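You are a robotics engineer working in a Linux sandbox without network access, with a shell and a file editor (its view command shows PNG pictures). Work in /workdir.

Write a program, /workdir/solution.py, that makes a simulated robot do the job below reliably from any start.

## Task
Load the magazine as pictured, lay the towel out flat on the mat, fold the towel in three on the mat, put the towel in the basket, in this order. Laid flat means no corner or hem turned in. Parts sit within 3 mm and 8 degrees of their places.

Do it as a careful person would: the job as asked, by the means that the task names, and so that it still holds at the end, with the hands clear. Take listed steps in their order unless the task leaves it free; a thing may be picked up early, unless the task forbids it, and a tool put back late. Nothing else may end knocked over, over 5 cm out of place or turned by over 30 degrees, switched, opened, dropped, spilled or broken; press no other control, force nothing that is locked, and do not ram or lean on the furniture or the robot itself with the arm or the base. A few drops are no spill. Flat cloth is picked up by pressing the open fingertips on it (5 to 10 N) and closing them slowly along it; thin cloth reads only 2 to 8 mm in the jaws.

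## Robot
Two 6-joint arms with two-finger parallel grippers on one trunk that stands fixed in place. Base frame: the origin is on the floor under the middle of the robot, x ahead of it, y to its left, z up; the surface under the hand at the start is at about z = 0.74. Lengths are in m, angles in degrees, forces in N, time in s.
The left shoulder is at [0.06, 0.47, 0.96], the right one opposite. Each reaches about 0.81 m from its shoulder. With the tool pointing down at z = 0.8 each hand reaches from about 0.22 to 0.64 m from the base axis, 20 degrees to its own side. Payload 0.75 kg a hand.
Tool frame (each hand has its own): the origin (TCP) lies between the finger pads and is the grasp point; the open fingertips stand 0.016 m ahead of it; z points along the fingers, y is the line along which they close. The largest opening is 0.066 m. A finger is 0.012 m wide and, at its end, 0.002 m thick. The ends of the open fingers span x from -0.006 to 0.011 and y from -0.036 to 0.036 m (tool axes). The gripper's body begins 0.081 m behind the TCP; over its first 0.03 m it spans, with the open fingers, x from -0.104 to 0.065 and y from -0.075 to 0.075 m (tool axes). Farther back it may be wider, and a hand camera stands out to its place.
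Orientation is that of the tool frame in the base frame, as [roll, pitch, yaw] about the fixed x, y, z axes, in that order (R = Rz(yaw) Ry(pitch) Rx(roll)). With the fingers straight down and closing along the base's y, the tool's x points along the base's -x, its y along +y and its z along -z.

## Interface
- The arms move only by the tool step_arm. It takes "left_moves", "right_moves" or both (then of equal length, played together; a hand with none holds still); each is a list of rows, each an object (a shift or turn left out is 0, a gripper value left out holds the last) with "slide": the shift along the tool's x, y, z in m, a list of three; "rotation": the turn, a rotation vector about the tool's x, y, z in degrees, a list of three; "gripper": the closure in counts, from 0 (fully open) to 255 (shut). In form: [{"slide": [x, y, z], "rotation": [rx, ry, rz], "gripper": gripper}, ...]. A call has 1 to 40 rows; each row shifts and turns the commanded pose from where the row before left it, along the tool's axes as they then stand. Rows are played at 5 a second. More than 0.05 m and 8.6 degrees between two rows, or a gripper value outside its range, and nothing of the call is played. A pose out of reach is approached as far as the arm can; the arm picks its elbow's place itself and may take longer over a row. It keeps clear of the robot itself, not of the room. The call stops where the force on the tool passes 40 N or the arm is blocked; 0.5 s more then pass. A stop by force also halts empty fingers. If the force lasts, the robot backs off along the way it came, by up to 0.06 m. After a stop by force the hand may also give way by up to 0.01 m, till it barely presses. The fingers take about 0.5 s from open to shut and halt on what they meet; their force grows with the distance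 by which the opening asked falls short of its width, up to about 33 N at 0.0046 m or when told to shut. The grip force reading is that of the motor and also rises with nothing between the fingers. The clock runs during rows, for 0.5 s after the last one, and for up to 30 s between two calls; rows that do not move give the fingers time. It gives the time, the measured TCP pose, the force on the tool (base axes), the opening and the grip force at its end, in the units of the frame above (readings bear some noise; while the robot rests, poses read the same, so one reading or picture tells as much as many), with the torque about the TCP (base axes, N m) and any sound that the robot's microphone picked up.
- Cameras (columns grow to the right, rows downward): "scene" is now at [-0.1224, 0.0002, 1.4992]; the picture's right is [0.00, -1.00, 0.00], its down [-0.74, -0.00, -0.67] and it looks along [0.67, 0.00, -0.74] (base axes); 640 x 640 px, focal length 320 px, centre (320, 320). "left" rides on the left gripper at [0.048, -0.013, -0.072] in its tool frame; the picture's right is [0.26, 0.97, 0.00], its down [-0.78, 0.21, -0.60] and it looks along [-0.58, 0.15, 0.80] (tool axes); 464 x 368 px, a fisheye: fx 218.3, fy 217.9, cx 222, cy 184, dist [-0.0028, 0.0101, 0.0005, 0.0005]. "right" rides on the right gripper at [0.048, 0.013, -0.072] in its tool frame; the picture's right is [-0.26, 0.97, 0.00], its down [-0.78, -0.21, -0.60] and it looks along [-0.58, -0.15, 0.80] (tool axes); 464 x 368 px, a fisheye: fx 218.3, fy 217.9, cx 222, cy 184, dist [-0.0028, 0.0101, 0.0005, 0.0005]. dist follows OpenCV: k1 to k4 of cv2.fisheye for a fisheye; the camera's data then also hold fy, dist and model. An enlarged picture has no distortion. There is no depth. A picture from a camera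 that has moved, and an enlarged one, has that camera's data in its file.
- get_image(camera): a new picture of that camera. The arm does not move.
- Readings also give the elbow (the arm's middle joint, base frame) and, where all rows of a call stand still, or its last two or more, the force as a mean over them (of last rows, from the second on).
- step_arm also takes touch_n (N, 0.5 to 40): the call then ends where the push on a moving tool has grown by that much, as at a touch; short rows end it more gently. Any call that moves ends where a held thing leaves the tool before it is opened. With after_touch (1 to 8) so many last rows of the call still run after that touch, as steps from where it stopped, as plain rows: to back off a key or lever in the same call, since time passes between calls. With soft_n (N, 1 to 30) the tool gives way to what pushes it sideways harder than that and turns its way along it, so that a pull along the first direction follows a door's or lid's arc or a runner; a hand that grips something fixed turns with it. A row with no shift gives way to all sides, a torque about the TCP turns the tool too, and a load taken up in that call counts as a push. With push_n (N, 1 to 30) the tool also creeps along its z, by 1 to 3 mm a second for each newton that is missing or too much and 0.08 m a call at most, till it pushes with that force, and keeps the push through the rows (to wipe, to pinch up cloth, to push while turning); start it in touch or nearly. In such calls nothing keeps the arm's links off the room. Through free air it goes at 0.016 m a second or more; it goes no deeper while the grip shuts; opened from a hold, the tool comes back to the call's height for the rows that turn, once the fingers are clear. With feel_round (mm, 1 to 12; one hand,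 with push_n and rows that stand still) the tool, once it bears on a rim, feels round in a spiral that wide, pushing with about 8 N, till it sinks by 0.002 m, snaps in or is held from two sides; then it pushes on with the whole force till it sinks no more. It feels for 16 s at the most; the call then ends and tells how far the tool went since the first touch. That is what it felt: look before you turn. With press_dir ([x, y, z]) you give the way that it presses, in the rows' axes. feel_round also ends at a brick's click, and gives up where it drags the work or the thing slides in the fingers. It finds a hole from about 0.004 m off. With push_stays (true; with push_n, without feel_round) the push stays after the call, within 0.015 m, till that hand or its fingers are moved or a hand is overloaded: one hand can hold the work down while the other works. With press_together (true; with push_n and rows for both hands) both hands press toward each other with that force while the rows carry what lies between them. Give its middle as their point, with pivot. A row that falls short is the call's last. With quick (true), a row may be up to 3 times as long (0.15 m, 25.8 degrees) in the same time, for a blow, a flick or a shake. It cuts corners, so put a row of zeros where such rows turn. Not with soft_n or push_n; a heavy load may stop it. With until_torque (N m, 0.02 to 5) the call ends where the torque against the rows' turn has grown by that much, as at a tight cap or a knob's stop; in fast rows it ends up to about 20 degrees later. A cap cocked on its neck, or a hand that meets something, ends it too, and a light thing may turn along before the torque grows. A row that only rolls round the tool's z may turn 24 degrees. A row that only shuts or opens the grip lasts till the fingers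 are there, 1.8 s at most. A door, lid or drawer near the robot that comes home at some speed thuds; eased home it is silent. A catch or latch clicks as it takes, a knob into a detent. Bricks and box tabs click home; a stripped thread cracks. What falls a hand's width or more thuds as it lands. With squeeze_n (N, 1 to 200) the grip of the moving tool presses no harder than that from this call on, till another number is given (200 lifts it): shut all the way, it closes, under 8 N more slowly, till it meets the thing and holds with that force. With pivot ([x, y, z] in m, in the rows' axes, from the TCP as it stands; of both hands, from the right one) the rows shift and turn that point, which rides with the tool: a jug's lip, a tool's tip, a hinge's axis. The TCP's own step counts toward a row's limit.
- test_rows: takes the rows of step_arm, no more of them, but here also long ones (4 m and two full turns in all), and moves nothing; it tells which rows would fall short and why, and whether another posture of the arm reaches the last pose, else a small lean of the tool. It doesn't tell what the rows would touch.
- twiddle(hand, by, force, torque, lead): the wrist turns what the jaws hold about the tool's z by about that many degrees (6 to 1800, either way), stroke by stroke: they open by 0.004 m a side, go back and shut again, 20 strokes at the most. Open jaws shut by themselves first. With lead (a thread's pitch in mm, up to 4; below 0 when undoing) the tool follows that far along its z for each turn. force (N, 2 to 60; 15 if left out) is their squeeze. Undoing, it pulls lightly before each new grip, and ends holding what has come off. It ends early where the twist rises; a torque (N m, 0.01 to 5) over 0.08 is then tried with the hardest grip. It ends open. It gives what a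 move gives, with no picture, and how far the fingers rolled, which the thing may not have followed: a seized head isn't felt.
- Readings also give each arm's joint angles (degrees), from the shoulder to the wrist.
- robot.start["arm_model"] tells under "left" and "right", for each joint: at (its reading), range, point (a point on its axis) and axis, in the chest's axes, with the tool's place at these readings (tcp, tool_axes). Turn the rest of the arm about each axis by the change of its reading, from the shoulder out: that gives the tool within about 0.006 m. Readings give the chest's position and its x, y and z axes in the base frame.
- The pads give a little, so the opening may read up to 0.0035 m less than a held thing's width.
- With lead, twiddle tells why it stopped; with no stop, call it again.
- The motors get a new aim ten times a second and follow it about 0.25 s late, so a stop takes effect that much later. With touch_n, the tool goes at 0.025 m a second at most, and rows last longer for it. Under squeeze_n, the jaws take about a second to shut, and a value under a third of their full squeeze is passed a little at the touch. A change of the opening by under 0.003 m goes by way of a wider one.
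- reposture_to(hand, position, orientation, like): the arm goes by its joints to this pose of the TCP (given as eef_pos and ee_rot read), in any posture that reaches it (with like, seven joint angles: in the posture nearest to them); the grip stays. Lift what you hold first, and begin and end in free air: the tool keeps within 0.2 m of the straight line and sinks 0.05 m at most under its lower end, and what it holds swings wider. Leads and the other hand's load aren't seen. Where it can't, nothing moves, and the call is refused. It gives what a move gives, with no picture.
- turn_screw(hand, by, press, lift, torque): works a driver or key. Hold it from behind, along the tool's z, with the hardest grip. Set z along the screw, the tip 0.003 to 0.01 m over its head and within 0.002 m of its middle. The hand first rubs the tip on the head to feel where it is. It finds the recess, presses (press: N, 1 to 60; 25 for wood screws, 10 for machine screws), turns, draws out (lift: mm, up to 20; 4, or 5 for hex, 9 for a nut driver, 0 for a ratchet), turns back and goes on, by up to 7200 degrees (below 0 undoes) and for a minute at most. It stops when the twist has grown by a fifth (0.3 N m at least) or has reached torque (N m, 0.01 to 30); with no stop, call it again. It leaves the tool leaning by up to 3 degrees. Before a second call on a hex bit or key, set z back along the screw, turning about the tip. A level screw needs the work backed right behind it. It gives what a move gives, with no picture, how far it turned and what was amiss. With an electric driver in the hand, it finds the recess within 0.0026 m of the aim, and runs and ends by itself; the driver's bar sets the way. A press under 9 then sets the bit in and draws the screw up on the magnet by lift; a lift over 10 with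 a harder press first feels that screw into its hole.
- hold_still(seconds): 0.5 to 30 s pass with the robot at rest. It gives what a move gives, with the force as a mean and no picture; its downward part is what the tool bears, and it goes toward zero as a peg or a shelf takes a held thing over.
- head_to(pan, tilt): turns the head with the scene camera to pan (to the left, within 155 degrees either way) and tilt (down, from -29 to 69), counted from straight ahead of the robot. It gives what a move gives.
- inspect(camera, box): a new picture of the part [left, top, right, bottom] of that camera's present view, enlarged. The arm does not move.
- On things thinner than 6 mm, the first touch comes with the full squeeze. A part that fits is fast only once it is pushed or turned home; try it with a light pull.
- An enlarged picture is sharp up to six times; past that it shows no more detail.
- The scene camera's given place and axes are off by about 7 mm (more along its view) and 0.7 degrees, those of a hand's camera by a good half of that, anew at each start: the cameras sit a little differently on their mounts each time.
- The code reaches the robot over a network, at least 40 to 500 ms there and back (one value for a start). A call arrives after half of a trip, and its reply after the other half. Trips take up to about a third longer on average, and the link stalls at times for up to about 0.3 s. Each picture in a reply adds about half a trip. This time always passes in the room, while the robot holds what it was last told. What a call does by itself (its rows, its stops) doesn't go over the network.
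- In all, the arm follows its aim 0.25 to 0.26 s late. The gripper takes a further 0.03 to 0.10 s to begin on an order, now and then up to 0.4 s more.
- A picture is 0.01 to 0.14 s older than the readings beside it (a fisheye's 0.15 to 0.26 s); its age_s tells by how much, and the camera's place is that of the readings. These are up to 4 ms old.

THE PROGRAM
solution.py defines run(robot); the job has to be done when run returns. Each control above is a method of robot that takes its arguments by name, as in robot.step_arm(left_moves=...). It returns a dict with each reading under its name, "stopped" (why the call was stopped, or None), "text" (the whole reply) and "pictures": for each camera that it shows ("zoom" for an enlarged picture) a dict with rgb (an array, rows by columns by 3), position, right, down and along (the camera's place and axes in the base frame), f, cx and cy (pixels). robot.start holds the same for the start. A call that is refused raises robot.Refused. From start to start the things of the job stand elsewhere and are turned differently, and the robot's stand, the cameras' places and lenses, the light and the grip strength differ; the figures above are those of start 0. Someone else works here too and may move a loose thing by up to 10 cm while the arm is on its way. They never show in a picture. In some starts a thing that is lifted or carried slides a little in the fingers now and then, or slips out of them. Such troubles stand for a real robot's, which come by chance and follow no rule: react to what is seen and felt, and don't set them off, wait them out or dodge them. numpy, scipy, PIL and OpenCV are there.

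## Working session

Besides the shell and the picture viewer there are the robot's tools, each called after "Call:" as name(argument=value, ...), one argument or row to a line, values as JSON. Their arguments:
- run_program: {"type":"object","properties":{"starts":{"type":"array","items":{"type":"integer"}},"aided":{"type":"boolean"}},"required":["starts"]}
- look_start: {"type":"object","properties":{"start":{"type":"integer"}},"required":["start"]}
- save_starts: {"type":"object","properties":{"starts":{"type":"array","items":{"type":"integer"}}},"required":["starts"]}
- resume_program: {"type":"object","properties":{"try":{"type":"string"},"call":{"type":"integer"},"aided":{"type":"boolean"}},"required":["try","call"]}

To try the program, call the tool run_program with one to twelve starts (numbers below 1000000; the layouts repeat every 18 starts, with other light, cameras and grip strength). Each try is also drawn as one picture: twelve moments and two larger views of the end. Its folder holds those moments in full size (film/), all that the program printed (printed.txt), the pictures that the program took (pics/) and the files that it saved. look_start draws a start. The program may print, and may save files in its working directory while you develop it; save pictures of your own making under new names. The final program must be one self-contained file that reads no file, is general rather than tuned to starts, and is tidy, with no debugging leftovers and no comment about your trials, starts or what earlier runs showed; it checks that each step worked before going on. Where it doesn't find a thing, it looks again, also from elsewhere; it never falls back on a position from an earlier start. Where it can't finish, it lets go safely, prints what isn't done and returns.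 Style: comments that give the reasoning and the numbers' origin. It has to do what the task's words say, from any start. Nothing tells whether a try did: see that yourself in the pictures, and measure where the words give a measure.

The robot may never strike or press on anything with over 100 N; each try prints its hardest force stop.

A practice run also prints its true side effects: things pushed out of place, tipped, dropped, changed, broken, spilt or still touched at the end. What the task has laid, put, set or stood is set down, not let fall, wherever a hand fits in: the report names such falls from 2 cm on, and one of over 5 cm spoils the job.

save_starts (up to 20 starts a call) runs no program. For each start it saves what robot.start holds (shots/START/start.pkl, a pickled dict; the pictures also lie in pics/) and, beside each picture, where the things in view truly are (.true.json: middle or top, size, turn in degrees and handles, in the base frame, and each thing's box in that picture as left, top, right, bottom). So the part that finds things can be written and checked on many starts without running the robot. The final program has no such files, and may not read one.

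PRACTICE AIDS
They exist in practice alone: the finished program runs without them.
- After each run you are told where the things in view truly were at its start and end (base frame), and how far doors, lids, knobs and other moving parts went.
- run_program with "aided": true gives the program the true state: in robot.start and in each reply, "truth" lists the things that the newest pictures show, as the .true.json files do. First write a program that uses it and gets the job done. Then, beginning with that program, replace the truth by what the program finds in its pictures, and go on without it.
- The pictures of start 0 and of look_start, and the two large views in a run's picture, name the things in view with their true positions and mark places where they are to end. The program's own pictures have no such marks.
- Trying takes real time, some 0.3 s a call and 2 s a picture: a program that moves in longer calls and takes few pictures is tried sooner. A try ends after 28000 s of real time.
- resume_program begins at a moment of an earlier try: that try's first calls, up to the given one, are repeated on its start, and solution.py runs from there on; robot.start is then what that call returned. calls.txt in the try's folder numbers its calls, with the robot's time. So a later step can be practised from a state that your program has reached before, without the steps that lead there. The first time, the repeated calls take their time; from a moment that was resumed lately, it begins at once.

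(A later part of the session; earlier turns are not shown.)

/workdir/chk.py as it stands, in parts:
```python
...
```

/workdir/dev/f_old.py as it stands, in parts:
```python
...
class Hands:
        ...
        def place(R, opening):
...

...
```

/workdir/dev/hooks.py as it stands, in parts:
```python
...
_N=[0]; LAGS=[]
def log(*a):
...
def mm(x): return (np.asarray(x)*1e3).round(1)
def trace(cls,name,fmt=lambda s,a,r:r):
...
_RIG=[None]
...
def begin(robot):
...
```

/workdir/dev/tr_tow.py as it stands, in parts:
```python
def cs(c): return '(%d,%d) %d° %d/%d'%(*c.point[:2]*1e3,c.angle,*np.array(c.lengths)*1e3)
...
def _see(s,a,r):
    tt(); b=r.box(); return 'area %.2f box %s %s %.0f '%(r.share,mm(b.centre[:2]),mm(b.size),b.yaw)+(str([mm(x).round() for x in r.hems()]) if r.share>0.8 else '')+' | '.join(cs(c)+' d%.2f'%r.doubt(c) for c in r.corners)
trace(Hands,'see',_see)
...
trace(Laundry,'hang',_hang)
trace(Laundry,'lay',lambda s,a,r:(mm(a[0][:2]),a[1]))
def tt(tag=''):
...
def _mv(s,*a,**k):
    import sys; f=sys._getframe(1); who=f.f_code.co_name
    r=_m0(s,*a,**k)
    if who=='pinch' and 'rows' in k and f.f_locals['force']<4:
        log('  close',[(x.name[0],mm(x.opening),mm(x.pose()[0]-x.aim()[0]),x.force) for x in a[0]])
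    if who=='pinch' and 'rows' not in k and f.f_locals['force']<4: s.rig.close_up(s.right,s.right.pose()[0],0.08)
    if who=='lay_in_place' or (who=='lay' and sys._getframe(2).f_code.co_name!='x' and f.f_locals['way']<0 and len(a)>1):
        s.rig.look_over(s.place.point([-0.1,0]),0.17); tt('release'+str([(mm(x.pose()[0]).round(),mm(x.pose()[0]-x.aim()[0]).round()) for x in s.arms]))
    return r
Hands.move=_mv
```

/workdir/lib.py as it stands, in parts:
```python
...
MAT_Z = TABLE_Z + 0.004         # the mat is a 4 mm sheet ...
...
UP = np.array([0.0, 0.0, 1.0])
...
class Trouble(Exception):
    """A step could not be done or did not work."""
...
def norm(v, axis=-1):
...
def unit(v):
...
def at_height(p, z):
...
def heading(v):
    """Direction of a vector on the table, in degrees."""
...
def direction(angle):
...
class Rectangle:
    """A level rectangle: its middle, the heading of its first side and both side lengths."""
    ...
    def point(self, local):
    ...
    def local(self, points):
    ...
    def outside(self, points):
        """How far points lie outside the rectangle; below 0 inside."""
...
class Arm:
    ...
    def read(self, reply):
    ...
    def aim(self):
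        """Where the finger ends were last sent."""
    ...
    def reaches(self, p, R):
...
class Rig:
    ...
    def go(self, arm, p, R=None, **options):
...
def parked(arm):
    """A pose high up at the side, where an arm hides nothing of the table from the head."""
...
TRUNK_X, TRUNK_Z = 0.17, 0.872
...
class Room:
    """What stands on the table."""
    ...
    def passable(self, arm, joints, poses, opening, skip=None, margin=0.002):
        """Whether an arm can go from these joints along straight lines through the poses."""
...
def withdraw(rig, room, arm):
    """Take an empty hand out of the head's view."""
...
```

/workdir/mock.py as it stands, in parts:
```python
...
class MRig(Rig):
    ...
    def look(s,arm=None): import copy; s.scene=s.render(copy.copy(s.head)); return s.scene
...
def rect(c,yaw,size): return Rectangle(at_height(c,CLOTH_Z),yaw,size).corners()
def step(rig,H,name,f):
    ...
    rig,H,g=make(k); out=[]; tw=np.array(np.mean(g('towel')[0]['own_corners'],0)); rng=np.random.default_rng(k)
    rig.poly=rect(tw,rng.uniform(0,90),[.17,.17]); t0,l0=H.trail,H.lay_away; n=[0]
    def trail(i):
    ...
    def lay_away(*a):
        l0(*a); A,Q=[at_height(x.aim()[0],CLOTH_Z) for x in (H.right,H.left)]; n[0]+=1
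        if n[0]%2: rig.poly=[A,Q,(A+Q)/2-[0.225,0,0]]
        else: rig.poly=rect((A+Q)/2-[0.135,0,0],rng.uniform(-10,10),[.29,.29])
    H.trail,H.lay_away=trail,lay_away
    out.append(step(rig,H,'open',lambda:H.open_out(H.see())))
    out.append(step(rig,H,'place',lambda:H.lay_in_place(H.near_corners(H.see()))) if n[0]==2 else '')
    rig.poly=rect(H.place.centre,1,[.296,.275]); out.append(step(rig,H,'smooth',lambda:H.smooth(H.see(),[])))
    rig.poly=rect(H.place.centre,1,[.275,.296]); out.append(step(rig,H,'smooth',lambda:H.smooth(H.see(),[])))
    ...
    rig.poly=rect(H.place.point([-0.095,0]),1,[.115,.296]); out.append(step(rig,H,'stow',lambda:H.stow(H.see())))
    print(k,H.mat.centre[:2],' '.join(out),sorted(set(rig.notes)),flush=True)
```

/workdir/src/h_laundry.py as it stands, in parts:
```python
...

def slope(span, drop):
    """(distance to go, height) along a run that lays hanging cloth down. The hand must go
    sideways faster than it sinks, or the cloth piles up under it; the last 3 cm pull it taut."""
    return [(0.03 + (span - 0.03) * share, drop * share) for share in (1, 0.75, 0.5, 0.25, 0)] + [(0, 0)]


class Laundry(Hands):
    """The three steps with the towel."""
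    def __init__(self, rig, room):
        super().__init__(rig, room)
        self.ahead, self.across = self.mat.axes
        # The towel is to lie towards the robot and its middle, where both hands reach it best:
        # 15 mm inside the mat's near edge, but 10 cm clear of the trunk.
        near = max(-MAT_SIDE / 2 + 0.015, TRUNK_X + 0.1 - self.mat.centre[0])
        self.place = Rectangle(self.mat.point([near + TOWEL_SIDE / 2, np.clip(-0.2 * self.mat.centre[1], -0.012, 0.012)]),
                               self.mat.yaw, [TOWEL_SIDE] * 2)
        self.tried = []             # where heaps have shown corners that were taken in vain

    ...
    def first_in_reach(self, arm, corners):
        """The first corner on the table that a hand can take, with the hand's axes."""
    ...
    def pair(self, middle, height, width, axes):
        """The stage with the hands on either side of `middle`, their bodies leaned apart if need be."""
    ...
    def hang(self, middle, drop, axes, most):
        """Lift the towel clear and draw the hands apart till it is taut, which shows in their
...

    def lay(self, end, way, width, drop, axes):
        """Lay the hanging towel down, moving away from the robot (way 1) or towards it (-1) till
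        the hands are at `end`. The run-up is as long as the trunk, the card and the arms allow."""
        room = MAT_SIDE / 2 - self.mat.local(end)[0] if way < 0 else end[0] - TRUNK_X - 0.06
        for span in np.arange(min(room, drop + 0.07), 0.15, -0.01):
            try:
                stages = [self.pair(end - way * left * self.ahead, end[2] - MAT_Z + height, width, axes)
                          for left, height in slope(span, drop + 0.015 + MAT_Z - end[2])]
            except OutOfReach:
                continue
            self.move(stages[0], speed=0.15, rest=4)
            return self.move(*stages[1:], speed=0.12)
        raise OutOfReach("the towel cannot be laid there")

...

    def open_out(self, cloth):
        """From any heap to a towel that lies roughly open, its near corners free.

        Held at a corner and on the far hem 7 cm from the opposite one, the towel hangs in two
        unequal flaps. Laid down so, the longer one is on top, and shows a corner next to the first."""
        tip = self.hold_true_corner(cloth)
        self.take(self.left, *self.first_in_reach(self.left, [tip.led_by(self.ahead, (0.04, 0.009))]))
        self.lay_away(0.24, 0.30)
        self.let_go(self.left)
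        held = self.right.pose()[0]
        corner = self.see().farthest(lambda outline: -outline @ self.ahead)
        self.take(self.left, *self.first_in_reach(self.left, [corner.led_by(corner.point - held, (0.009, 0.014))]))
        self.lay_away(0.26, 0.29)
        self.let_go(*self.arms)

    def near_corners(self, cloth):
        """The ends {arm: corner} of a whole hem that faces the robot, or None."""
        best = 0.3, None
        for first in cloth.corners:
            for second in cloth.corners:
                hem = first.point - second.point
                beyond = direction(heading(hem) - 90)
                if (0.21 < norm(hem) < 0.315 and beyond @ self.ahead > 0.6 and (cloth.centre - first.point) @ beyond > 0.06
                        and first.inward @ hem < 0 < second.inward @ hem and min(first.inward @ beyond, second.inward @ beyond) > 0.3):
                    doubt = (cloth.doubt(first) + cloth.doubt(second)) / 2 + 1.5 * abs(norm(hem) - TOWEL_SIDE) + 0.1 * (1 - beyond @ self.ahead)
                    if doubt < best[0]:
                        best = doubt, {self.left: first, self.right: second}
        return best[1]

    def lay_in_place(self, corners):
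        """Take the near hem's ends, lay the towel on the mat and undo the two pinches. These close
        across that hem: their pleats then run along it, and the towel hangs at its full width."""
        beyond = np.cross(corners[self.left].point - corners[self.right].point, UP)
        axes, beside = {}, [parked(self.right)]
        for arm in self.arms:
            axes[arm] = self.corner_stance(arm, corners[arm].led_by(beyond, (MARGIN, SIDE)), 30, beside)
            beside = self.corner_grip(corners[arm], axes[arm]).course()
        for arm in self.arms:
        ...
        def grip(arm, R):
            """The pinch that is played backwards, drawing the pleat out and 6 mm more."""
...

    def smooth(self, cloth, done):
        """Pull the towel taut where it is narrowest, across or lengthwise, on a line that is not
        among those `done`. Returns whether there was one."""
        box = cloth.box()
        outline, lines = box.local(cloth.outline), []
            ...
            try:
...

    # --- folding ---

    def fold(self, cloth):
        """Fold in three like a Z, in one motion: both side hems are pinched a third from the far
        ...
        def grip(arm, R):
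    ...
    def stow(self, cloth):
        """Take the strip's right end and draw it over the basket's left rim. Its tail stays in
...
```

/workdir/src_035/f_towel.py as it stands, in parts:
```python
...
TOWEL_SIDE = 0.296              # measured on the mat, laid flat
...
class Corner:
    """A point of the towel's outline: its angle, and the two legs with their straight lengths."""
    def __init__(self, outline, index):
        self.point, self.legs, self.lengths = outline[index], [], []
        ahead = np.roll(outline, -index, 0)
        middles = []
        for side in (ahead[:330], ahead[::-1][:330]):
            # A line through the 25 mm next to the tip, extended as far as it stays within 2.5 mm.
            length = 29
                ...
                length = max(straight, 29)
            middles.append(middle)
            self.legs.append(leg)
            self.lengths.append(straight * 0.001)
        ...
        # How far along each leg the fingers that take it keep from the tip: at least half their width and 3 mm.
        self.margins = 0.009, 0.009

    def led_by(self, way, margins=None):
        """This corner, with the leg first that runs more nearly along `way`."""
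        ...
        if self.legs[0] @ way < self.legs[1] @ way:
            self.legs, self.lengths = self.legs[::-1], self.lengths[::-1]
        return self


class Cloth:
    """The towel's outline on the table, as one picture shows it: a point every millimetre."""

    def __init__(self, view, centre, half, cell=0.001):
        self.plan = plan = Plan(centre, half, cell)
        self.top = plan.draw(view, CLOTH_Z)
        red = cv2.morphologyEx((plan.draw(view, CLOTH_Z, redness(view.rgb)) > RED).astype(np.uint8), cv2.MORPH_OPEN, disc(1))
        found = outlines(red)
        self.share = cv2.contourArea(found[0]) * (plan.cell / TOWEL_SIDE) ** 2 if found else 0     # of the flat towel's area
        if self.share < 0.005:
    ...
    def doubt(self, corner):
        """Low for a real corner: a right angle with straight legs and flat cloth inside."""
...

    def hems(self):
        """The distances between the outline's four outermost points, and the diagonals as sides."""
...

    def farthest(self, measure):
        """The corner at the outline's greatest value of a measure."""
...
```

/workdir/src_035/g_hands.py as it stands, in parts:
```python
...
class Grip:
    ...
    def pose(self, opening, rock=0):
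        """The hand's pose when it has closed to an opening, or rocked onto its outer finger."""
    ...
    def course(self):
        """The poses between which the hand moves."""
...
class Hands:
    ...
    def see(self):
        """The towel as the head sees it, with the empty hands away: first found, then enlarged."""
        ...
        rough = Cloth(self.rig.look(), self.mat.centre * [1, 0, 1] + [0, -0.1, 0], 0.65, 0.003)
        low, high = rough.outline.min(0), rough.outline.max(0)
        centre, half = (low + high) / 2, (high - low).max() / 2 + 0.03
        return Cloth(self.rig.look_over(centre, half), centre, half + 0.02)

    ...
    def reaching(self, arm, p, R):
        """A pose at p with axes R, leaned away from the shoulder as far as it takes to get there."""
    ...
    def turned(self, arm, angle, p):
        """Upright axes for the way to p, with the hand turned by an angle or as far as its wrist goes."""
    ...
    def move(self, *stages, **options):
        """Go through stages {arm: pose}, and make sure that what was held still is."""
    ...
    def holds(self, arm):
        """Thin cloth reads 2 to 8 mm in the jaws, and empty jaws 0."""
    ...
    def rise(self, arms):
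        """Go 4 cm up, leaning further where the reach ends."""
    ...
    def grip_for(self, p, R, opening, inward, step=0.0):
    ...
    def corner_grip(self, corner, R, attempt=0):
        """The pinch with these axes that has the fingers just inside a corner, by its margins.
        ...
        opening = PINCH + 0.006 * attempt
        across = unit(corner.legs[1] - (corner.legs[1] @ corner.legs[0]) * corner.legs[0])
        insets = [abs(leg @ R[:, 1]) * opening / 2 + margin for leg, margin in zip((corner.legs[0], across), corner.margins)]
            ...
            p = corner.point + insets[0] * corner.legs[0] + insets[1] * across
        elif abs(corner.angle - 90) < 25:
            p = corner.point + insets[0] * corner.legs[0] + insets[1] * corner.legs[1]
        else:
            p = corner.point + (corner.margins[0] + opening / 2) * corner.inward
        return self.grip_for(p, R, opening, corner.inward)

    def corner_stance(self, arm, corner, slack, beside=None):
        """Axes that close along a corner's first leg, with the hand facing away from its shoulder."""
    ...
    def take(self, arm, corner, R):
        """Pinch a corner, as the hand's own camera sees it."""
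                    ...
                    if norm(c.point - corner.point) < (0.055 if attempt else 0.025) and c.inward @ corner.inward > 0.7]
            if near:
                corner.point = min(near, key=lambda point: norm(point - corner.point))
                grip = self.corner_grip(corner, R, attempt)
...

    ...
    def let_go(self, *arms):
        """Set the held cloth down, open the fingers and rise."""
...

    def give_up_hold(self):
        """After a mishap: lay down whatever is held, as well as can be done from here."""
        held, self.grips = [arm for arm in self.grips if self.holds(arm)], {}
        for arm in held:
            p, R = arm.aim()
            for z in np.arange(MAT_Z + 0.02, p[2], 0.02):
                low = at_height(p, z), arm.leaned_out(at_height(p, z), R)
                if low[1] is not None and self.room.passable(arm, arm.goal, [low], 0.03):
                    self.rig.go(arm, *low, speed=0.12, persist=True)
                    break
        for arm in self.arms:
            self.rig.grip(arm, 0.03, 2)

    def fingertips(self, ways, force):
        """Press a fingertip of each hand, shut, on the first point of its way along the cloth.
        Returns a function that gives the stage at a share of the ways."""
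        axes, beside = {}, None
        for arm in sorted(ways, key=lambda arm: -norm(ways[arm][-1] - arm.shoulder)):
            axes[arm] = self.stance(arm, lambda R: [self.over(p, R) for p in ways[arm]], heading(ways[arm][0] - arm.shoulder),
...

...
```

```bash
cd /workdir && python3 - <<'E'
s=open('src_035/h_laundry.py').read()
def rep(a,b,new):
    global s
    i=s.index(a); j=s.index(b,i) if b else len(s); s=s[:i]+new+s[j:]
rep("        # The towel is to lie towards","        self.tried = []",'''        # The towel is to lie on the mat, up to 2 cm towards the robot's middle, and as central
        # as the arms' reach of 0.72 m to its far corners allows.
        side = np.clip(-0.2 * self.mat.centre[1], -0.02, 0.02)
        for far in np.arange(TOWEL_SIDE / 2, 0.12, -0.004):
            if all(norm((self.mat.point([far, side + arm.side * 0.12]) - arm.shoulder)[:2]) < 0.72 for arm in self.arms):
                break
        self.place = Rectangle(self.mat.point([far - TOWEL_SIDE / 2, side]), self.mat.yaw, [TOWEL_SIDE] * 2)
''')
rep("    def lay(self, end","    def open_out(",'''    def lay(self, drop, most):
        """Lay what hangs between the hands on the mat, moving away from the robot. The hands end
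        7 cm short of the far hem's place: the cloth beyond their pinches is still turned back
        on top, and wiping it out draws the towel 2 cm further."""
        middle, end = self.place.point([-0.06, 0]), self.place.point([TOWEL_SIDE / 2 - 0.07, 0])
        # Both hands turn with the line between them, so that neither twists its corner.
        angle = heading(self.across) - heading(self.left.aim()[0] - self.right.aim()[0])
        axes = {arm: self.turned(arm, angle, middle + arm.side * 0.13 * self.across) for arm in self.arms}
        width = self.hang(middle, drop, axes, most)
        stages = [self.pair(end - left * self.ahead, 0.015 + height, width, axes)
                  for left, height in slope(min(end[0] - TRUNK_X - 0.02, drop + 0.06), drop)]
        self.move(stages[0], speed=0.15, rest=4)
        self.move(*stages[1:], speed=0.12)

''')
rep("        self.take(self.left, *self.first_in_reach(self.left, [tip.led_by","    def near_corners",'''        self.take(self.left, *self.first_in_reach(self.left, [tip.hem_point(self.ahead)]))
        self.lay(0.24, 0.30)
        self.let_go(self.left)
        held = self.right.pose()[0]
        corner = self.see().farthest(lambda outline: -outline @ self.ahead)
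        self.take(self.left, *self.first_in_reach(self.left, [corner.led_by(corner.point - held, (0.009, 0.014))]))
        self.lay(0.26, 0.29)
        self.let_go(*self.arms)

''')
rep("    def lay_in_place","    def smooth(",'''    def lay_again(self, corners):
        """Take the near hem's ends and lay the towel anew. The pinches close across that hem:
        their pleats then run along it, and the towel hangs at its full width."""
        beyond = np.cross(corners[self.left].point - corners[self.right].point, UP)
        axes, beside = {}, [parked(self.right)]
        for arm in self.arms:
            axes[arm] = self.corner_stance(arm, corners[arm].led_by(beyond, (0.009, 0.014)), 30, beside)
            beside = self.corner_grip(corners[arm], axes[arm]).course()
        for arm in self.arms:
            self.take(arm, corners[arm], axes[arm])
        self.lay(0.26, 0.29)
        self.let_go(*self.arms)

    def wipe(self, cloth):
        """Turn out the flap that laying leaves on the far hem. It is 3 cm wide, so a fingertip on
        each of its ends must slide twice that, or as far as the arm reaches."""
        box = cloth.box()
        outline, ways = box.local(cloth.outline), {}
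        far = outline[outline[:, 0] > box.size[0] / 2 - 0.06]
        for arm in self.arms:
            side = arm.side * (np.max(arm.side * far[:, 1]) - 0.03)
            start = box.point([far[np.abs(far[:, 1] - side) < 0.003, 0].max() - 0.02, side])
            ends = start + np.arange(0.07, 0.035, -0.005)[:, None] * unit(box.axes[0] + 0.1 * arm.side * box.axes[1])
            ways[arm] = start, next((end for end in ends if norm((end - arm.shoulder)[:2]) < FARTHEST), ends[-1])
        self.move(self.fingertips(ways, 3)(1), speed=0.03, rest=1)
        self.rise(self.arms)

''')
s=s.replace("    # --- folding ---\n",'''    def lay_flat(self):
        """Work on the towel till it is seen flat on the mat, and return it as seen."""
        last, tugs = None, []
        for _ in range(30):
            cloth = self.see()
            # The mat's edge is only 4 mm high, and a hem may reach a little over it.
            placed = self.mat.outside(cloth.outline).max() < 0.008
            if placed and cloth.lies_flat():
                return cloth
            corners = cloth.share > 0.5 and self.near_corners(cloth)
            try:
                if last == "laid" and cloth.share > 0.7:
                    last, tugs = "wiped", []
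                    self.wipe(cloth)
                elif placed and cloth.share > 0.9 and len(tugs) < 2 and self.smooth(cloth, tugs):
                    continue
                elif corners and (last is None or cloth.share > 0.85):
                    last = "laid"
                    self.lay_again(corners)
                else:
                    last = "laid"
                    self.open_out(cloth)
            except Trouble as trouble:
                print("Trying again, as %s." % trouble)
                last = "failed"
                self.give_up_hold()
        raise Trouble("the towel would not lie flat")

    # --- folding ---
''')
s=s.replace("def slope(span, drop):","FARTHEST = 0.735                # from a shoulder to a fingertip on the mat, with the hand leaned till its camera nearly touches\n\n\ndef slope(span, drop):")
open('src/h_laundry.py','w').write(s)

s=open('src/f_towel.py').read()
rep("        self.point, self.legs, self.lengths = outline","            # A line through",'''        self.point, self.legs, self.lengths = outline[index], [], []
        ahead = np.roll(outline, -index, 0)
        self.sides = ahead[:330], ahead[::-1][:330]
        for side in self.sides:
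''')
s=s.replace("            middles.append(middle)\n","")
s=s.replace('''            self.legs, self.lengths = self.legs[::-1], self.lengths[::-1]
        return self
''','''            self.legs, self.lengths = self.legs[::-1], self.lengths[::-1]
        return self

    def hem_point(self, way):
        """The hem that leaves this tip towards `way`, from 4 cm on, as if a corner were there.
        The very tip is often turned under, and says nothing of the hem's direction."""
        side, other = sorted(self.sides, key=lambda side: -side[70] @ way)
        along = unit(side[95] - side[40])
        across = np.cross(UP, along)
        self.point, self.legs, self.angle = side[40], [along, across * np.sign(across @ (other[70] - side[70]))], 90
        self.inward, self.margins, self.pointed = unit(sum(self.legs)), (0, 0.009), False
        return self
''')
s=s.replace("        self.margins = 0.009, 0.009\n","        self.margins, self.pointed = (0.009, 0.009), True\n")
rep("    def hems(self):","    def farthest",'''    def tips(self):
        """The outline's four outermost points, as corners."""
        box = self.box()
        return [Corner(self.outline, k) for k in np.argmax(self.outline @ (box.corners() - box.centre).T, axis=0)]

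    def lies_flat(self):
        """Whether all of the towel shows. A turned hem takes 3 % of the area for each centimetre;
        a turned corner hardly any, but it leaves a blunt tip and shortens a side."""
        tips = self.tips()
        points = np.array([tip.point for tip in tips])
        return (self.share > 0.955 and norm(points - np.roll(points, 1, 0)).min() > TOWEL_SIDE - 0.018
                and max(tip.angle for tip in tips) < 108)

''')
open('src/f_towel.py','w').write(s)

s=open('src/g_hands.py').read()
rep("        across = unit(corner.legs[1] - (corner","        return self.grip_for(p, R, opening, corner.inward)",'''        if abs(corner.angle - 90) < 25:
            p = corner.point + sum((abs(leg @ R[:, 1]) * opening / 2 + margin) * leg for leg, margin in zip(corner.legs, corner.margins))
        else:
            p = corner.point + (corner.margins[0] + opening / 2) * corner.inward
''')
s=s.replace("            if near:\n","            if near and corner.pointed:\n")
s=s.replace('''        low, high = rough.outline.min(0), rough.outline.max(0)
''','''        if rough.share < 0.1:       # three layers still cover a third
            raise Trouble("the towel is not in sight")
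        low, high = rough.outline.min(0), rough.outline.max(0)
''')
rep("    def give_up_hold","    def fingertips",'''    def give_up_hold(self):
        """After a mishap: lay down whatever is held, on the mat if it hangs free."""
        held, self.grips = [arm for arm in self.grips if self.holds(arm)], {}
        for arm in self.arms:
            if arm not in held:
                self.rig.grip(arm, 0.03, 2)
                withdraw(self.rig, self.room, arm)
        for arm in held:
            p, R = arm.aim()
            if p[2] > MAT_Z + 0.1:
                p, R = at_height(self.mat.point([-0.05, 0.1 * arm.side]), p[2]), self.turned(arm, 0, self.mat.centre)
                self.rig.go(arm, *self.reaching(arm, p, R), speed=0.12, swing=True, persist=True)
            lows = (self.reaching(arm, at_height(p, z), R) for z in np.arange(MAT_Z + 0.02, p[2], 0.02))
            low = next((pose for pose in lows if self.room.passable(arm, arm.goal, [pose], 0.03)), arm.aim())
            self.rig.go(arm, *low, speed=0.12, persist=True)
            self.rig.grip(arm, 0.03, 2)

''')
open('src/g_hands.py','w').write(s)

s=open('dev/tr_tow.py').read()
s=s.replace("(str([mm(x).round() for x in r.hems()]) if r.share>0.8 else '')+' | '.join(cs(c)+' d%.2f'%r.doubt(c) for c in r.corners)","(' | '.join(cs(c) for c in r.tips())+' flat %s out %.0f'%(r.lies_flat(),s.mat.outside(r.outline).max()*1e3) if r.share>0.7 else ' | '.join(cs(c)+' d%.2f'%r.doubt(c) for c in r.corners))")
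s=s.replace("trace(Laundry,'lay',lambda s,a,r:(mm(a[0][:2]),a[1]))","""def enter(cls,name):
    f=getattr(cls,name)
    def g(s,*a,**k):
        log('[%.0f #%d v%d]'%(_RIG[0].reply['time_s'],_RIG[0].robot.n,_N[0]),'STEP',name)
        if name in ('open_out','lay_again') and _RIG[0].reply['time_s']>LIMIT: raise SystemError('limit')
        try: return f(s,*a,**k)
        except Trouble as e:
            import traceback; log('TROUBLE',repr(e),[f.name for f in traceback.extract_tb(e.__traceback__)][1:]); raise
    setattr(cls,name,g)
LIMIT=480
for n_ in ('open_out','lay_again','wipe','smooth','fold','stow'): enter(Laundry,n_)""")
s=s[:s.index("    if who=='lay_in_place'")]+"    return r\nHands.move=_mv\n"
open('dev/tr_tow.py','w').write(s)

s=open('mock.py').read()
s=s.replace("H.lay_away","H.lay").replace("H.lay_in_place","H.lay_again")
s=s.replace("rig.poly=rect((A+Q)/2-[0.135,0,0],rng.uniform(-10,10),[.29,.29])","rig.poly=rect((A+Q)/2-[0.112,0,0],rng.uniform(-5,5),[.272,.296])").replace("if n[0]%2:","if n[0]==1:")
s=s.replace("    rig.poly=rect(H.place.centre,1,[.296,.275])","    out.append(step(rig,H,'wipe',lambda:H.wipe(H.see())))\n    rig.poly=rect(H.place.centre,1,[.296,.275])")
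s=s.replace("print(k,H.mat.centre[:2],","print(k,H.mat.centre[:2],H.mat.local(H.place.centre),")
open('mock.py','w').write(s)
E
cat > dev/e27.py <<'E'
def main(robot):
    rig,mat=begin(robot); rig.look(); room=Room(rig,mat); H=Laundry(rig,room)
    H.fold(H.lay_flat()); cl=H.see()
    for k in range(2):
        try: H.stow(cl); break
        except Trouble: H.give_up_hold(); cl=H.see()
    H.see()
E
./build.sh dev/tr_tow.py dev/e27.py; ./mk.sh 300
```

```text
undefined STATE 2248
0 [ 0.52  -0.025] [0.    0.005] open 111/1 place 63/1 wipe 12/0 smooth 20/0 smooth 30/0 fold 42/1 stow 47/0 ["wipe: the left hand cannot get at the towel ['wipe', 'fingertips', 'stance']"]
1 [ 0.42  -0.025] [0.    0.005] open 113/1 place 62/1 wipe 28/0 smooth 30/0 smooth 29/0 fold 40/1 stow 50/0 []
2 [ 0.47  -0.175] [-0.024  0.02 ] open 113/1 place 66/1 wipe 11/0 smooth 21/0 smooth 31/0 fold 42/1 stow 52/1 ['hit l press -5', 'sing r hover', 'sing r stow', "wipe: the left hand cannot get at the towel ['wipe', 'fingertips', 'stance']"]
3 [ 0.47  -0.075] [0.    0.015] open 113/1 place 63/1 wipe 29/0 smooth 29/0 smooth 29/0 fold 42/1 stow 49/0 []
4 [0.52  0.025] [ 0.    -0.005] open 110/1 place 65/1 wipe 29/0 smooth 29/0 smooth 29/0 fold 43/1 stow 48/0 []
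5 [ 0.42  -0.125] [0.   0.02] open 113/2 place 64/1 wipe 28/0 smooth 30/0 smooth 30/0 fold 41/1 stow 49/0 []
6 [ 0.42  -0.125] [0.   0.02] open 111/1 place 65/1 wipe 28/0 smooth 30/0 smooth 30/0 fold 41/1 stow 49/1 []
7 [ 0.42  -0.025] [0.    0.005] open 111/1 place 63/1 wipe 28/0 smooth 30/0 smooth 30/0 fold 40/1 stow 49/1 []
8 [ 0.42  -0.125] [0.   0.02] open 111/1 place 66/1 wipe 28/0 smooth 30/0 smooth 30/0 fold 41/1 stow 49/0 []
9 [ 0.47  -0.025] [0.    0.005] open 113/1 place 65/1 wipe 29/0 smooth 29/0 smooth 29/0 fold 41/1 stow 49/0 []
10 [ 0.42  -0.025] [0.    0.005] open 109/1 place 64/1 wipe 29/0 smooth 29/0 smooth 29/0 fold 40/1 stow 50/1 []
11 [ 0.42  -0.025] [0.    0.005] open 111/1 place 64/1 wipe 29/0 smooth 29/0 smooth 29/0 fold 40/1 stow 49/0 []
12 [ 0.57  -0.075] [-0.024  0.015] open 112/1 place 63/1 wipe 12/0 smooth 19/0 smooth 30/0 fold 43/1 stow 47/0 ["wipe: the left hand cannot get at the towel ['wipe', 'fingertips', 'stance']"]
13 [ 0.42  -0.125] [0.   0.02] open 111/1 place 63/1 wipe 28/0 smooth 30/0 smooth 29/0 fold 41/1 stow 49/1 []
14 [ 0.42  -0.125] [0.   0.02] open 111/1 place 64/1 wipe 29/0 smooth 32/0 smooth 30/0 fold 41/1 stow 49/0 []
15 [ 0.52  -0.025] [0.    0.005] open 110/1 place 64/1 wipe 12/0 smooth 20/0 smooth 29/0 fold 42/1 stow 48/0 ["wipe: the left hand cannot get at the towel ['wipe', 'fingertips', 'stance']"]
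16 [ 0.47  -0.075] [0.    0.015] open 111/1 place 65/1 wipe 29/0 smooth 30/0 smooth 29/0 fold 42/1 stow 48/0 []
17 [ 0.42  -0.125] [0.   0.02] open 113/1 place 65/1 wipe 28/0 smooth 30/0 smooth 30/0 fold 41/1 stow 49/0 []
```

```bash
cd /workdir && ls && wc -l src/*.py dev/tr_tow.py dev/e27.py && cat build.sh mk.sh lg.sh
```

```text
build.sh
chk.py
corn.pkl
cornD.pkl
dev
dv.py
fits.pkl
lg.sh
lib.py
m.png
m0.png
m1.png
m2.png
mk.sh
mkstate.py
mock.py
mont.py
o1.txt
o2.txt
pics
plot.py
pst.py
runs
sh.py
shots
solution.py
src
src_034
src_035
start0
t1.py
t10.py
t11.py
t12.py
t13.py
t14.py
t15.py
t16.py
t17.py
t18.py
t2.py
t20.py
t21.py
t22.py
t23.py
t24.py
t25.py
t26.py
t27.py
t3.py
t4.py
t5.py
t6.py
t6b.py
t7.py
t8.py
t9.py
   202 src/a_geometry.py
   337 src/b_arm.py
   206 src/c_calibration.py
   310 src/d_room.py
   372 src/e_magazine.py
   121 src/f_towel.py
   321 src/g_hands.py
   309 src/h_laundry.py
    37 dev/tr_tow.py
     7 dev/e27.py
  2222 total
#!/bin/bash
# usage: build.sh experiment.py   (dev build)
cd /workdir; cat src/[a-y]_*.py > lib.py; cat lib.py dev/hooks.py "$@" > solution.py; python3 chk.py solution.py
#!/bin/bash
cd /workdir; (python3 mock.py 0,1,2,3,4,5,6,7,8 > o1.txt 2>&1 & python3 mock.py 9,10,11,12,13,14,15,16,17 > o2.txt 2>&1; wait); cat o1.txt o2.txt | cut -c1-${1:-420}
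#!/bin/bash
# lg.sh RUN pattern width starts...
r=$1; p=$2; w=$3; shift 3
for s in "$@"; do echo == $s; grep -E "$p" runs/${r}_start$s/log.txt | sed 's/array//g; s/^\[[0-9]* #/[/; s/np.float64//g; s/the commanded pose is now the measured one//' | cut -c1-$w; done
```

```bash
cd /workdir && cat src/h_laundry.py
```

```text
# ----------------------------------------------------------------------------
# The towel: laying it flat, folding it and putting it away
# ----------------------------------------------------------------------------

FARTHEST = 0.735                # from a shoulder to a fingertip on the mat, with the hand leaned till its camera nearly touches


def slope(span, drop):
    """(distance to go, height) along a run that lays hanging cloth down. The hand must go
    sideways faster than it sinks, or the cloth piles up under it; the last 3 cm pull it taut."""
    return [(0.03 + (span - 0.03) * share, drop * share) for share in (1, 0.75, 0.5, 0.25, 0)] + [(0, 0)]


class Laundry(Hands):
    """The three steps with the towel."""

    def __init__(self, rig, room):
        super().__init__(rig, room)
        self.ahead, self.across = self.mat.axes
        # The towel is to lie on the mat, up to 2 cm towards the robot's middle, and as central
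        # as the arms' reach of 0.72 m to its far corners allows.
        side = np.clip(-0.2 * self.mat.centre[1], -0.02, 0.02)
        for far in np.arange(TOWEL_SIDE / 2, 0.12, -0.004):
            if all(norm((self.mat.point([far, side + arm.side * 0.12]) - arm.shoulder)[:2]) < 0.72 for arm in self.arms):
                break
        self.place = Rectangle(self.mat.point([far - TOWEL_SIDE / 2, side]), self.mat.yaw, [TOWEL_SIDE] * 2)
        self.tried = []             # where heaps have shown corners that were taken in vain

    # --- with one corner in the hand ---

    def trail(self, inward):
        """Let the towel hang from the right hand, then lay it along the front of the table while
        moving to the right. The corner that hung lowest ends up trailing, in the left hand's reach.
        The hand turns so that the way `inward` from its pinch trails too, or the towel would twist."""
        arm, (p, R) = self.right, self.right.aim()
        # The lane begins short of the magazine and stays in sight beyond the trunk.
        lane, first = max(self.mat.centre[0] - 0.06, 0.36), np.clip(self.mat.centre[1] + 0.17, 0.05, 0.12)
        # Along it the arm points about 40 degrees to the left, and the wrist turns 140 from there.
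        turned = pointing(40 + np.clip(wrap(yaw_of(R) + 90 - heading(inward) - 40), -140, 140))

        def stage(q, lean):
            return {arm: self.reaching(arm, q, tilted(turned, direction(heading(q - arm.shoulder)), lean))}

        self.move({arm: self.reaching(arm, at_height(p, TABLE_Z + 0.15), pointing(yaw_of(R)))}, speed=0.15, swing=True)
        stages = [stage(np.array([lane, first - 0.46 + left, TABLE_Z + 0.02 + height]), 120 * height) for left, height in slope(0.46, 0.38)]
        self.move(stage(np.array([lane, (p[1] + first) / 2, TABLE_Z + 0.44]), 50), stages[0], speed=0.2, swing=True, rest=4)
        self.move(*stages[1:], speed=0.15, swing=True)

    def hold_true_corner(self, cloth):
        """Get a real corner into the right hand, and return the opposite one. What looks like a
        corner on a heap may be a fold; then the towel trails short, and its tip is taken instead."""
        corners = sorted(cloth.corners, key=cloth.doubt)
        for _ in range(3):
            # The jaws close across the hem that will later be stretched between the hands.
            corners = [c.led_by(np.cross(c.inward, UP)) for c in corners if all(norm(c.point - p) > 0.015 for p in self.tried)]
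            try:
                corner, R = self.first_in_reach(self.right, corners)
            except OutOfReach:
                inward = self.take_anywhere(self.right, self.see())
            else:
                self.tried.append(corner.point)
                self.take(self.right, corner, R)
                inward = corner.inward
            self.tried = []
            self.trail(inward)
            held = self.right.pose()[0]
            tip = self.see().farthest(lambda outline: norm(outline - held))
            # The diagonal is 0.42 m, of which the pinch and the lifted end take up to 9 cm.
            if norm(tip.point - held) > 0.325:
                return tip
            self.let_go(self.right)
            corners = [tip]
        raise Trouble("no corner of the towel was found")

    def first_in_reach(self, arm, corners):
        """The first corner on the table that a hand can take, with the hand's axes."""
        for corner in corners:
            if self.mat.local(corner.point)[0] > -TABLE_EDGE:
                try:
                    return corner, self.corner_stance(arm, corner, 90)
                except OutOfReach:
                    continue
        raise OutOfReach("no corner of the towel is in the %s hand's reach" % arm.name)

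    # --- with two points in the hands ---

    def pair(self, middle, height, width, axes):
        """The stage with the hands on either side of `middle`, their bodies leaned apart if need be."""
        for tilt in range(0, 41, 5):
            stage = {arm: self.reaching(arm, at_height(middle + arm.side * width / 2 * self.across, MAT_Z + height),
                                        tilted(axes[arm], -arm.side * self.across, tilt)) for arm in self.arms}
            if cdist(*(hand_points(*pose) for pose in stage.values())).min() > 0.04:
                return stage
        raise OutOfReach("the hands are in each other's way")

    def hang(self, middle, drop, axes, most):
        """Lift the towel clear and draw the hands apart till it is taut, which shows in their
        falling behind. Returns their distance."""
        width = min(norm(self.left.pose()[0] - self.right.pose()[0]), most)
        self.move({arm: self.reaching(arm, at_height(arm.aim()[0], TABLE_Z + 0.12), arm.aim()[1]) for arm in self.arms}, speed=0.12)
        self.move(self.pair(middle, drop + 0.07, width, axes), speed=0.15, rest=2)
        while width < most:
            width += 0.012
            self.move(self.pair(middle, drop + 0.07, width, axes), speed=0.06, rest=1)
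            reached = norm(self.left.pose()[0] - self.right.pose()[0])
            if width - reached > 0.007:
                return reached - 0.003
        return width

    def lay(self, drop, most):
        """Lay what hangs between the hands on the mat, moving away from the robot. The hands end
        7 cm short of the far hem's place: the cloth beyond their pinches is still turned back
        on top, and wiping it out draws the towel 2 cm further."""
        middle, end = self.place.point([-0.06, 0]), self.place.point([TOWEL_SIDE / 2 - 0.07, 0])
        # Both hands turn with the line between them, so that neither twists its corner.
        angle = heading(self.across) - heading(self.left.aim()[0] - self.right.aim()[0])
        axes = {arm: self.turned(arm, angle, middle + arm.side * 0.13 * self.across) for arm in self.arms}
        width = self.hang(middle, drop, axes, most)
        stages = [self.pair(end - left * self.ahead, 0.015 + height, width, axes)
                  for left, height in slope(min(end[0] - TRUNK_X - 0.02, drop + 0.06), drop)]
        self.move(stages[0], speed=0.15, rest=4)
        self.move(*stages[1:], speed=0.12)

    def open_out(self, cloth):
        """From any heap to a towel that lies roughly open, its near corners free.

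        Held at a corner and on the far hem 7 cm from the opposite one, the towel hangs in two
        unequal flaps. Laid down so, the longer one is on top, and shows a corner next to the first."""
        tip = self.hold_true_corner(cloth)
        self.take(self.left, *self.first_in_reach(self.left, [tip.hem_point(self.ahead)]))
        self.lay(0.24, 0.30)
        self.let_go(self.left)
        held = self.right.pose()[0]
        corner = self.see().farthest(lambda outline: -outline @ self.ahead)
        self.take(self.left, *self.first_in_reach(self.left, [corner.led_by(corner.point - held, (0.009, 0.014))]))
        self.lay(0.26, 0.29)
        self.let_go(*self.arms)

    def near_corners(self, cloth):
        """The ends {arm: corner} of a whole hem that faces the robot, or None."""
        best = 0.3, None
        for first in cloth.corners:
            for second in cloth.corners:
                hem = first.point - second.point
                beyond = direction(heading(hem) - 90)
                if (0.21 < norm(hem) < 0.315 and beyond @ self.ahead > 0.6 and (cloth.centre - first.point) @ beyond > 0.06
                        and first.inward @ hem < 0 < second.inward @ hem and min(first.inward @ beyond, second.inward @ beyond) > 0.3):
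                    doubt = (cloth.doubt(first) + cloth.doubt(second)) / 2 + 1.5 * abs(norm(hem) - TOWEL_SIDE) + 0.1 * (1 - beyond @ self.ahead)
                    if doubt < best[0]:
                        best = doubt, {self.left: first, self.right: second}
        return best[1]

    def lay_again(self, corners):
        """Take the near hem's ends and lay the towel anew. The pinches close across that hem:
        their pleats then run along it, and the towel hangs at its full width."""
        beyond = np.cross(corners[self.left].point - corners[self.right].point, UP)
        axes, beside = {}, [parked(self.right)]
        for arm in self.arms:
            axes[arm] = self.corner_stance(arm, corners[arm].led_by(beyond, (0.009, 0.014)), 30, beside)
            beside = self.corner_grip(corners[arm], axes[arm]).course()
        for arm in self.arms:
            self.take(arm, corners[arm], axes[arm])
        self.lay(0.26, 0.29)
        self.let_go(*self.arms)

    def wipe(self, cloth):
        """Turn out the flap that laying leaves on the far hem. It is 3 cm wide, so a fingertip on
        each of its ends must slide twice that, or as far as the arm reaches."""
        box = cloth.box()
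        outline, ways = box.local(cloth.outline), {}
        far = outline[outline[:, 0] > box.size[0] / 2 - 0.06]
        for arm in self.arms:
            side = arm.side * (np.max(arm.side * far[:, 1]) - 0.03)
            start = box.point([far[np.abs(far[:, 1] - side) < 0.003, 0].max() - 0.02, side])
            ends = start + np.arange(0.07, 0.035, -0.005)[:, None] * unit(box.axes[0] + 0.1 * arm.side * box.axes[1])
            ways[arm] = start, next((end for end in ends if norm((end - arm.shoulder)[:2]) < FARTHEST), ends[-1])
        self.move(self.fingertips(ways, 3)(1), speed=0.03, rest=1)
        self.rise(self.arms)

    def smooth(self, cloth, done):
        """Pull the towel taut where it is narrowest, across or lengthwise, on a line that is not
        among those `done`. Returns whether there was one."""
        box = cloth.box()
        outline, lines = box.local(cloth.outline), []
        for axis in (0, 1):
            for station in np.linspace(-1, 1, 13) * (box.size[1 - axis] / 2 - 0.018):
                hems = outline[np.abs(outline[:, 1 - axis] - station) < 0.002, axis]
                if len(hems) and TOWEL_SIDE - np.ptp(hems) > 0.008 and all(a != axis or abs(s - station) > 0.03 for a, s in done):
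                    lines.append((np.ptp(hems), axis, station, hems.min(), hems.max()))
        for _, axis, station, low, high in sorted(lines):
            middle, along = box.centre + station * box.axes[1 - axis], box.axes[axis]
            # What the whole box lacks is made up mostly on the side that is wrinkled.
            rough = np.array([cloth.unevenness(middle + 0.7 * hem * along, 0.045) for hem in (high, low)]) ** 2
            ends = box.size[axis] / 2 + (TOWEL_SIDE - box.size[axis]) * rough / rough.sum()
            ways = [(middle + (hem - sign * 0.012) * along, middle + sign * (end - 0.008) * along)
                    for sign, hem, end in zip((1, -1), (high, low), ends)]
            try:
                self.tug(dict(zip(self.arms if axis == 1 or station > 0 else self.arms[::-1], ways)))
            except OutOfReach:
                continue
            done.append((axis, station))
            return True
        return False

    def lay_flat(self):
        """Work on the towel till it is seen flat on the mat, and return it as seen."""
        last, tugs = None, []
        for _ in range(30):
            cloth = self.see()
            # The mat's edge is only 4 mm high, and a hem may reach a little over it.
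            placed = self.mat.outside(cloth.outline).max() < 0.008
            if placed and cloth.lies_flat():
                return cloth
            corners = cloth.share > 0.5 and self.near_corners(cloth)
            try:
                if last == "laid" and cloth.share > 0.7:
                    last, tugs = "wiped", []
                    self.wipe(cloth)
                elif placed and cloth.share > 0.9 and len(tugs) < 2 and self.smooth(cloth, tugs):
                    continue
                elif corners and (last is None or cloth.share > 0.85):
                    last = "laid"
                    self.lay_again(corners)
                else:
                    last = "laid"
                    self.open_out(cloth)
            except Trouble as trouble:
                print("Trying again, as %s." % trouble)
                last = "failed"
                self.give_up_hold()
        raise Trouble("the towel would not lie flat")

    # --- folding ---

    def fold(self, cloth):
        """Fold in three like a Z, in one motion: both side hems are pinched a third from the far
        end, and that line is carried over to the near hem. The far third follows and ends on top."""
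        box = cloth.box()
        ahead, third = box.axes[0], box.size[0] / 3
        radius = third - PINCH / 2
        # The hand rolls with the cloth by 25 degrees, or less where the trunk is in its way.
        roll = np.clip(450 * (box.centre[0] - box.size[0] / 2 - TRUNK_X - 0.09), 0, 25)

        def grip(arm, R):
            return self.grip_for(box.point([third / 2, arm.side * (box.size[1] / 2 - 0.018)]), R, PINCH, -ahead)

        def arc(arm, R):
            """About the first crease."""
            poses = []
            for angle in (45, 70, 90, 115, 140, 160, 180):
                p = box.point([-third / 2 + radius * np.cos(np.radians(angle)), arm.side * (box.size[1] / 2 - 0.018)])
                height = max(0.005 + radius * np.sin(np.radians(angle)), 0.02)
                poses.append(self.reaching(arm, at_height(p, MAT_Z + height), tilted(pointing(yaw_of(R), 4), ahead, roll * angle / 180)))
            return poses

        axes, beside = {}, [parked(self.right)]
        for arm in self.arms:
            axes[arm] = self.stance(arm, lambda R: grip(arm, R).course() + arc(arm, R), box.yaw - 90 * arm.side, 30, 12, PINCH, beside)
            beside = grip(arm, axes[arm]).poses(2)
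        grips = {arm: grip(arm, axes[arm]) for arm in self.arms}
        for arm in self.arms:
            self.hover(arm, grips[arm].pose(PINCH), PINCH)
        self.check_unmoved(cloth)
        if not (self.pinch(grips) or self.pinch({arm: grip(arm, axes[arm]) for arm in self.arms if arm not in self.grips})):
            raise Trouble("a side of the towel was not caught")
        arcs = {arm: arc(arm, axes[arm]) for arm in self.arms}
        self.move(*[dict(zip(arcs, poses)) for poses in zip(*arcs.values())], speed=0.08)
        self.let_go(*self.arms)

    # --- the basket ---

    def stow(self, cloth):
        """Take the strip's right end and draw it over the basket's left rim. Its tail stays in
        touch with the table, which keeps the layers together."""
        arm, box, basket = self.right, cloth.box(), self.room.basket
        across, opening = box.axes[1], 0.064
        edge = box.point([-0.008, -box.size[1] / 2])

        def grip(R):
            return self.grip_for(edge + (opening / 2 - 0.006) * across, R, opening, across, 3 * CLOTH_THICKNESS)

        R = self.stance(arm, lambda R: grip(R).course(), box.yaw, 0, 24, opening / 2)
        self.hover(arm, grip(R).pose(opening), MAX_OPENING)
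        self.check_unmoved(cloth)
        if not self.pinch({arm: grip(R)}, 3):
            raise Trouble("the folded towel was not caught")
        p = arm.aim()[0]
        self.move({arm: (p + 0.01 * across + 0.06 * UP, arm.aim()[1])}, speed=0.08)
        turned = rot_z(np.radians(basket.yaw + 90 - box.yaw)) @ R

        def stage(u, height):
            return {arm: self.reaching(arm, at_height(basket.point([u, -0.012]), MAT_Z + height), turned)}

        for first in np.arange(-0.24, -0.07, 0.01):
            tail = basket.point([first - 0.08, 0.06]) + 0.05 * UP
            if self.room.gap(tail[None]) > 0.01 or first > -0.17:
                try:
                    stages = [stage(first, 0.34), stage(first, 0.275), stage(0.4 * first, 0.225)]
                    break
                except OutOfReach:
                    continue
        else:
            raise OutOfReach("the basket is too far away")
        self.move({arm: self.reaching(arm, at_height(p + 0.05 * across, MAT_Z + 0.2), R)},
                  {arm: self.reaching(arm, at_height(p + 0.05 * across + 0.04 * box.axes[0], MAT_Z + 0.34), R)}, stages[0], speed=0.12, swing=True, rest=4)
        self.move(*stages[1:], stage(0.02, 0.15), stage(0.08, 0.075), stage(0.122, 0.03), stage(0.112, 0.025), speed=0.1)
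        self.let_go(arm)
```

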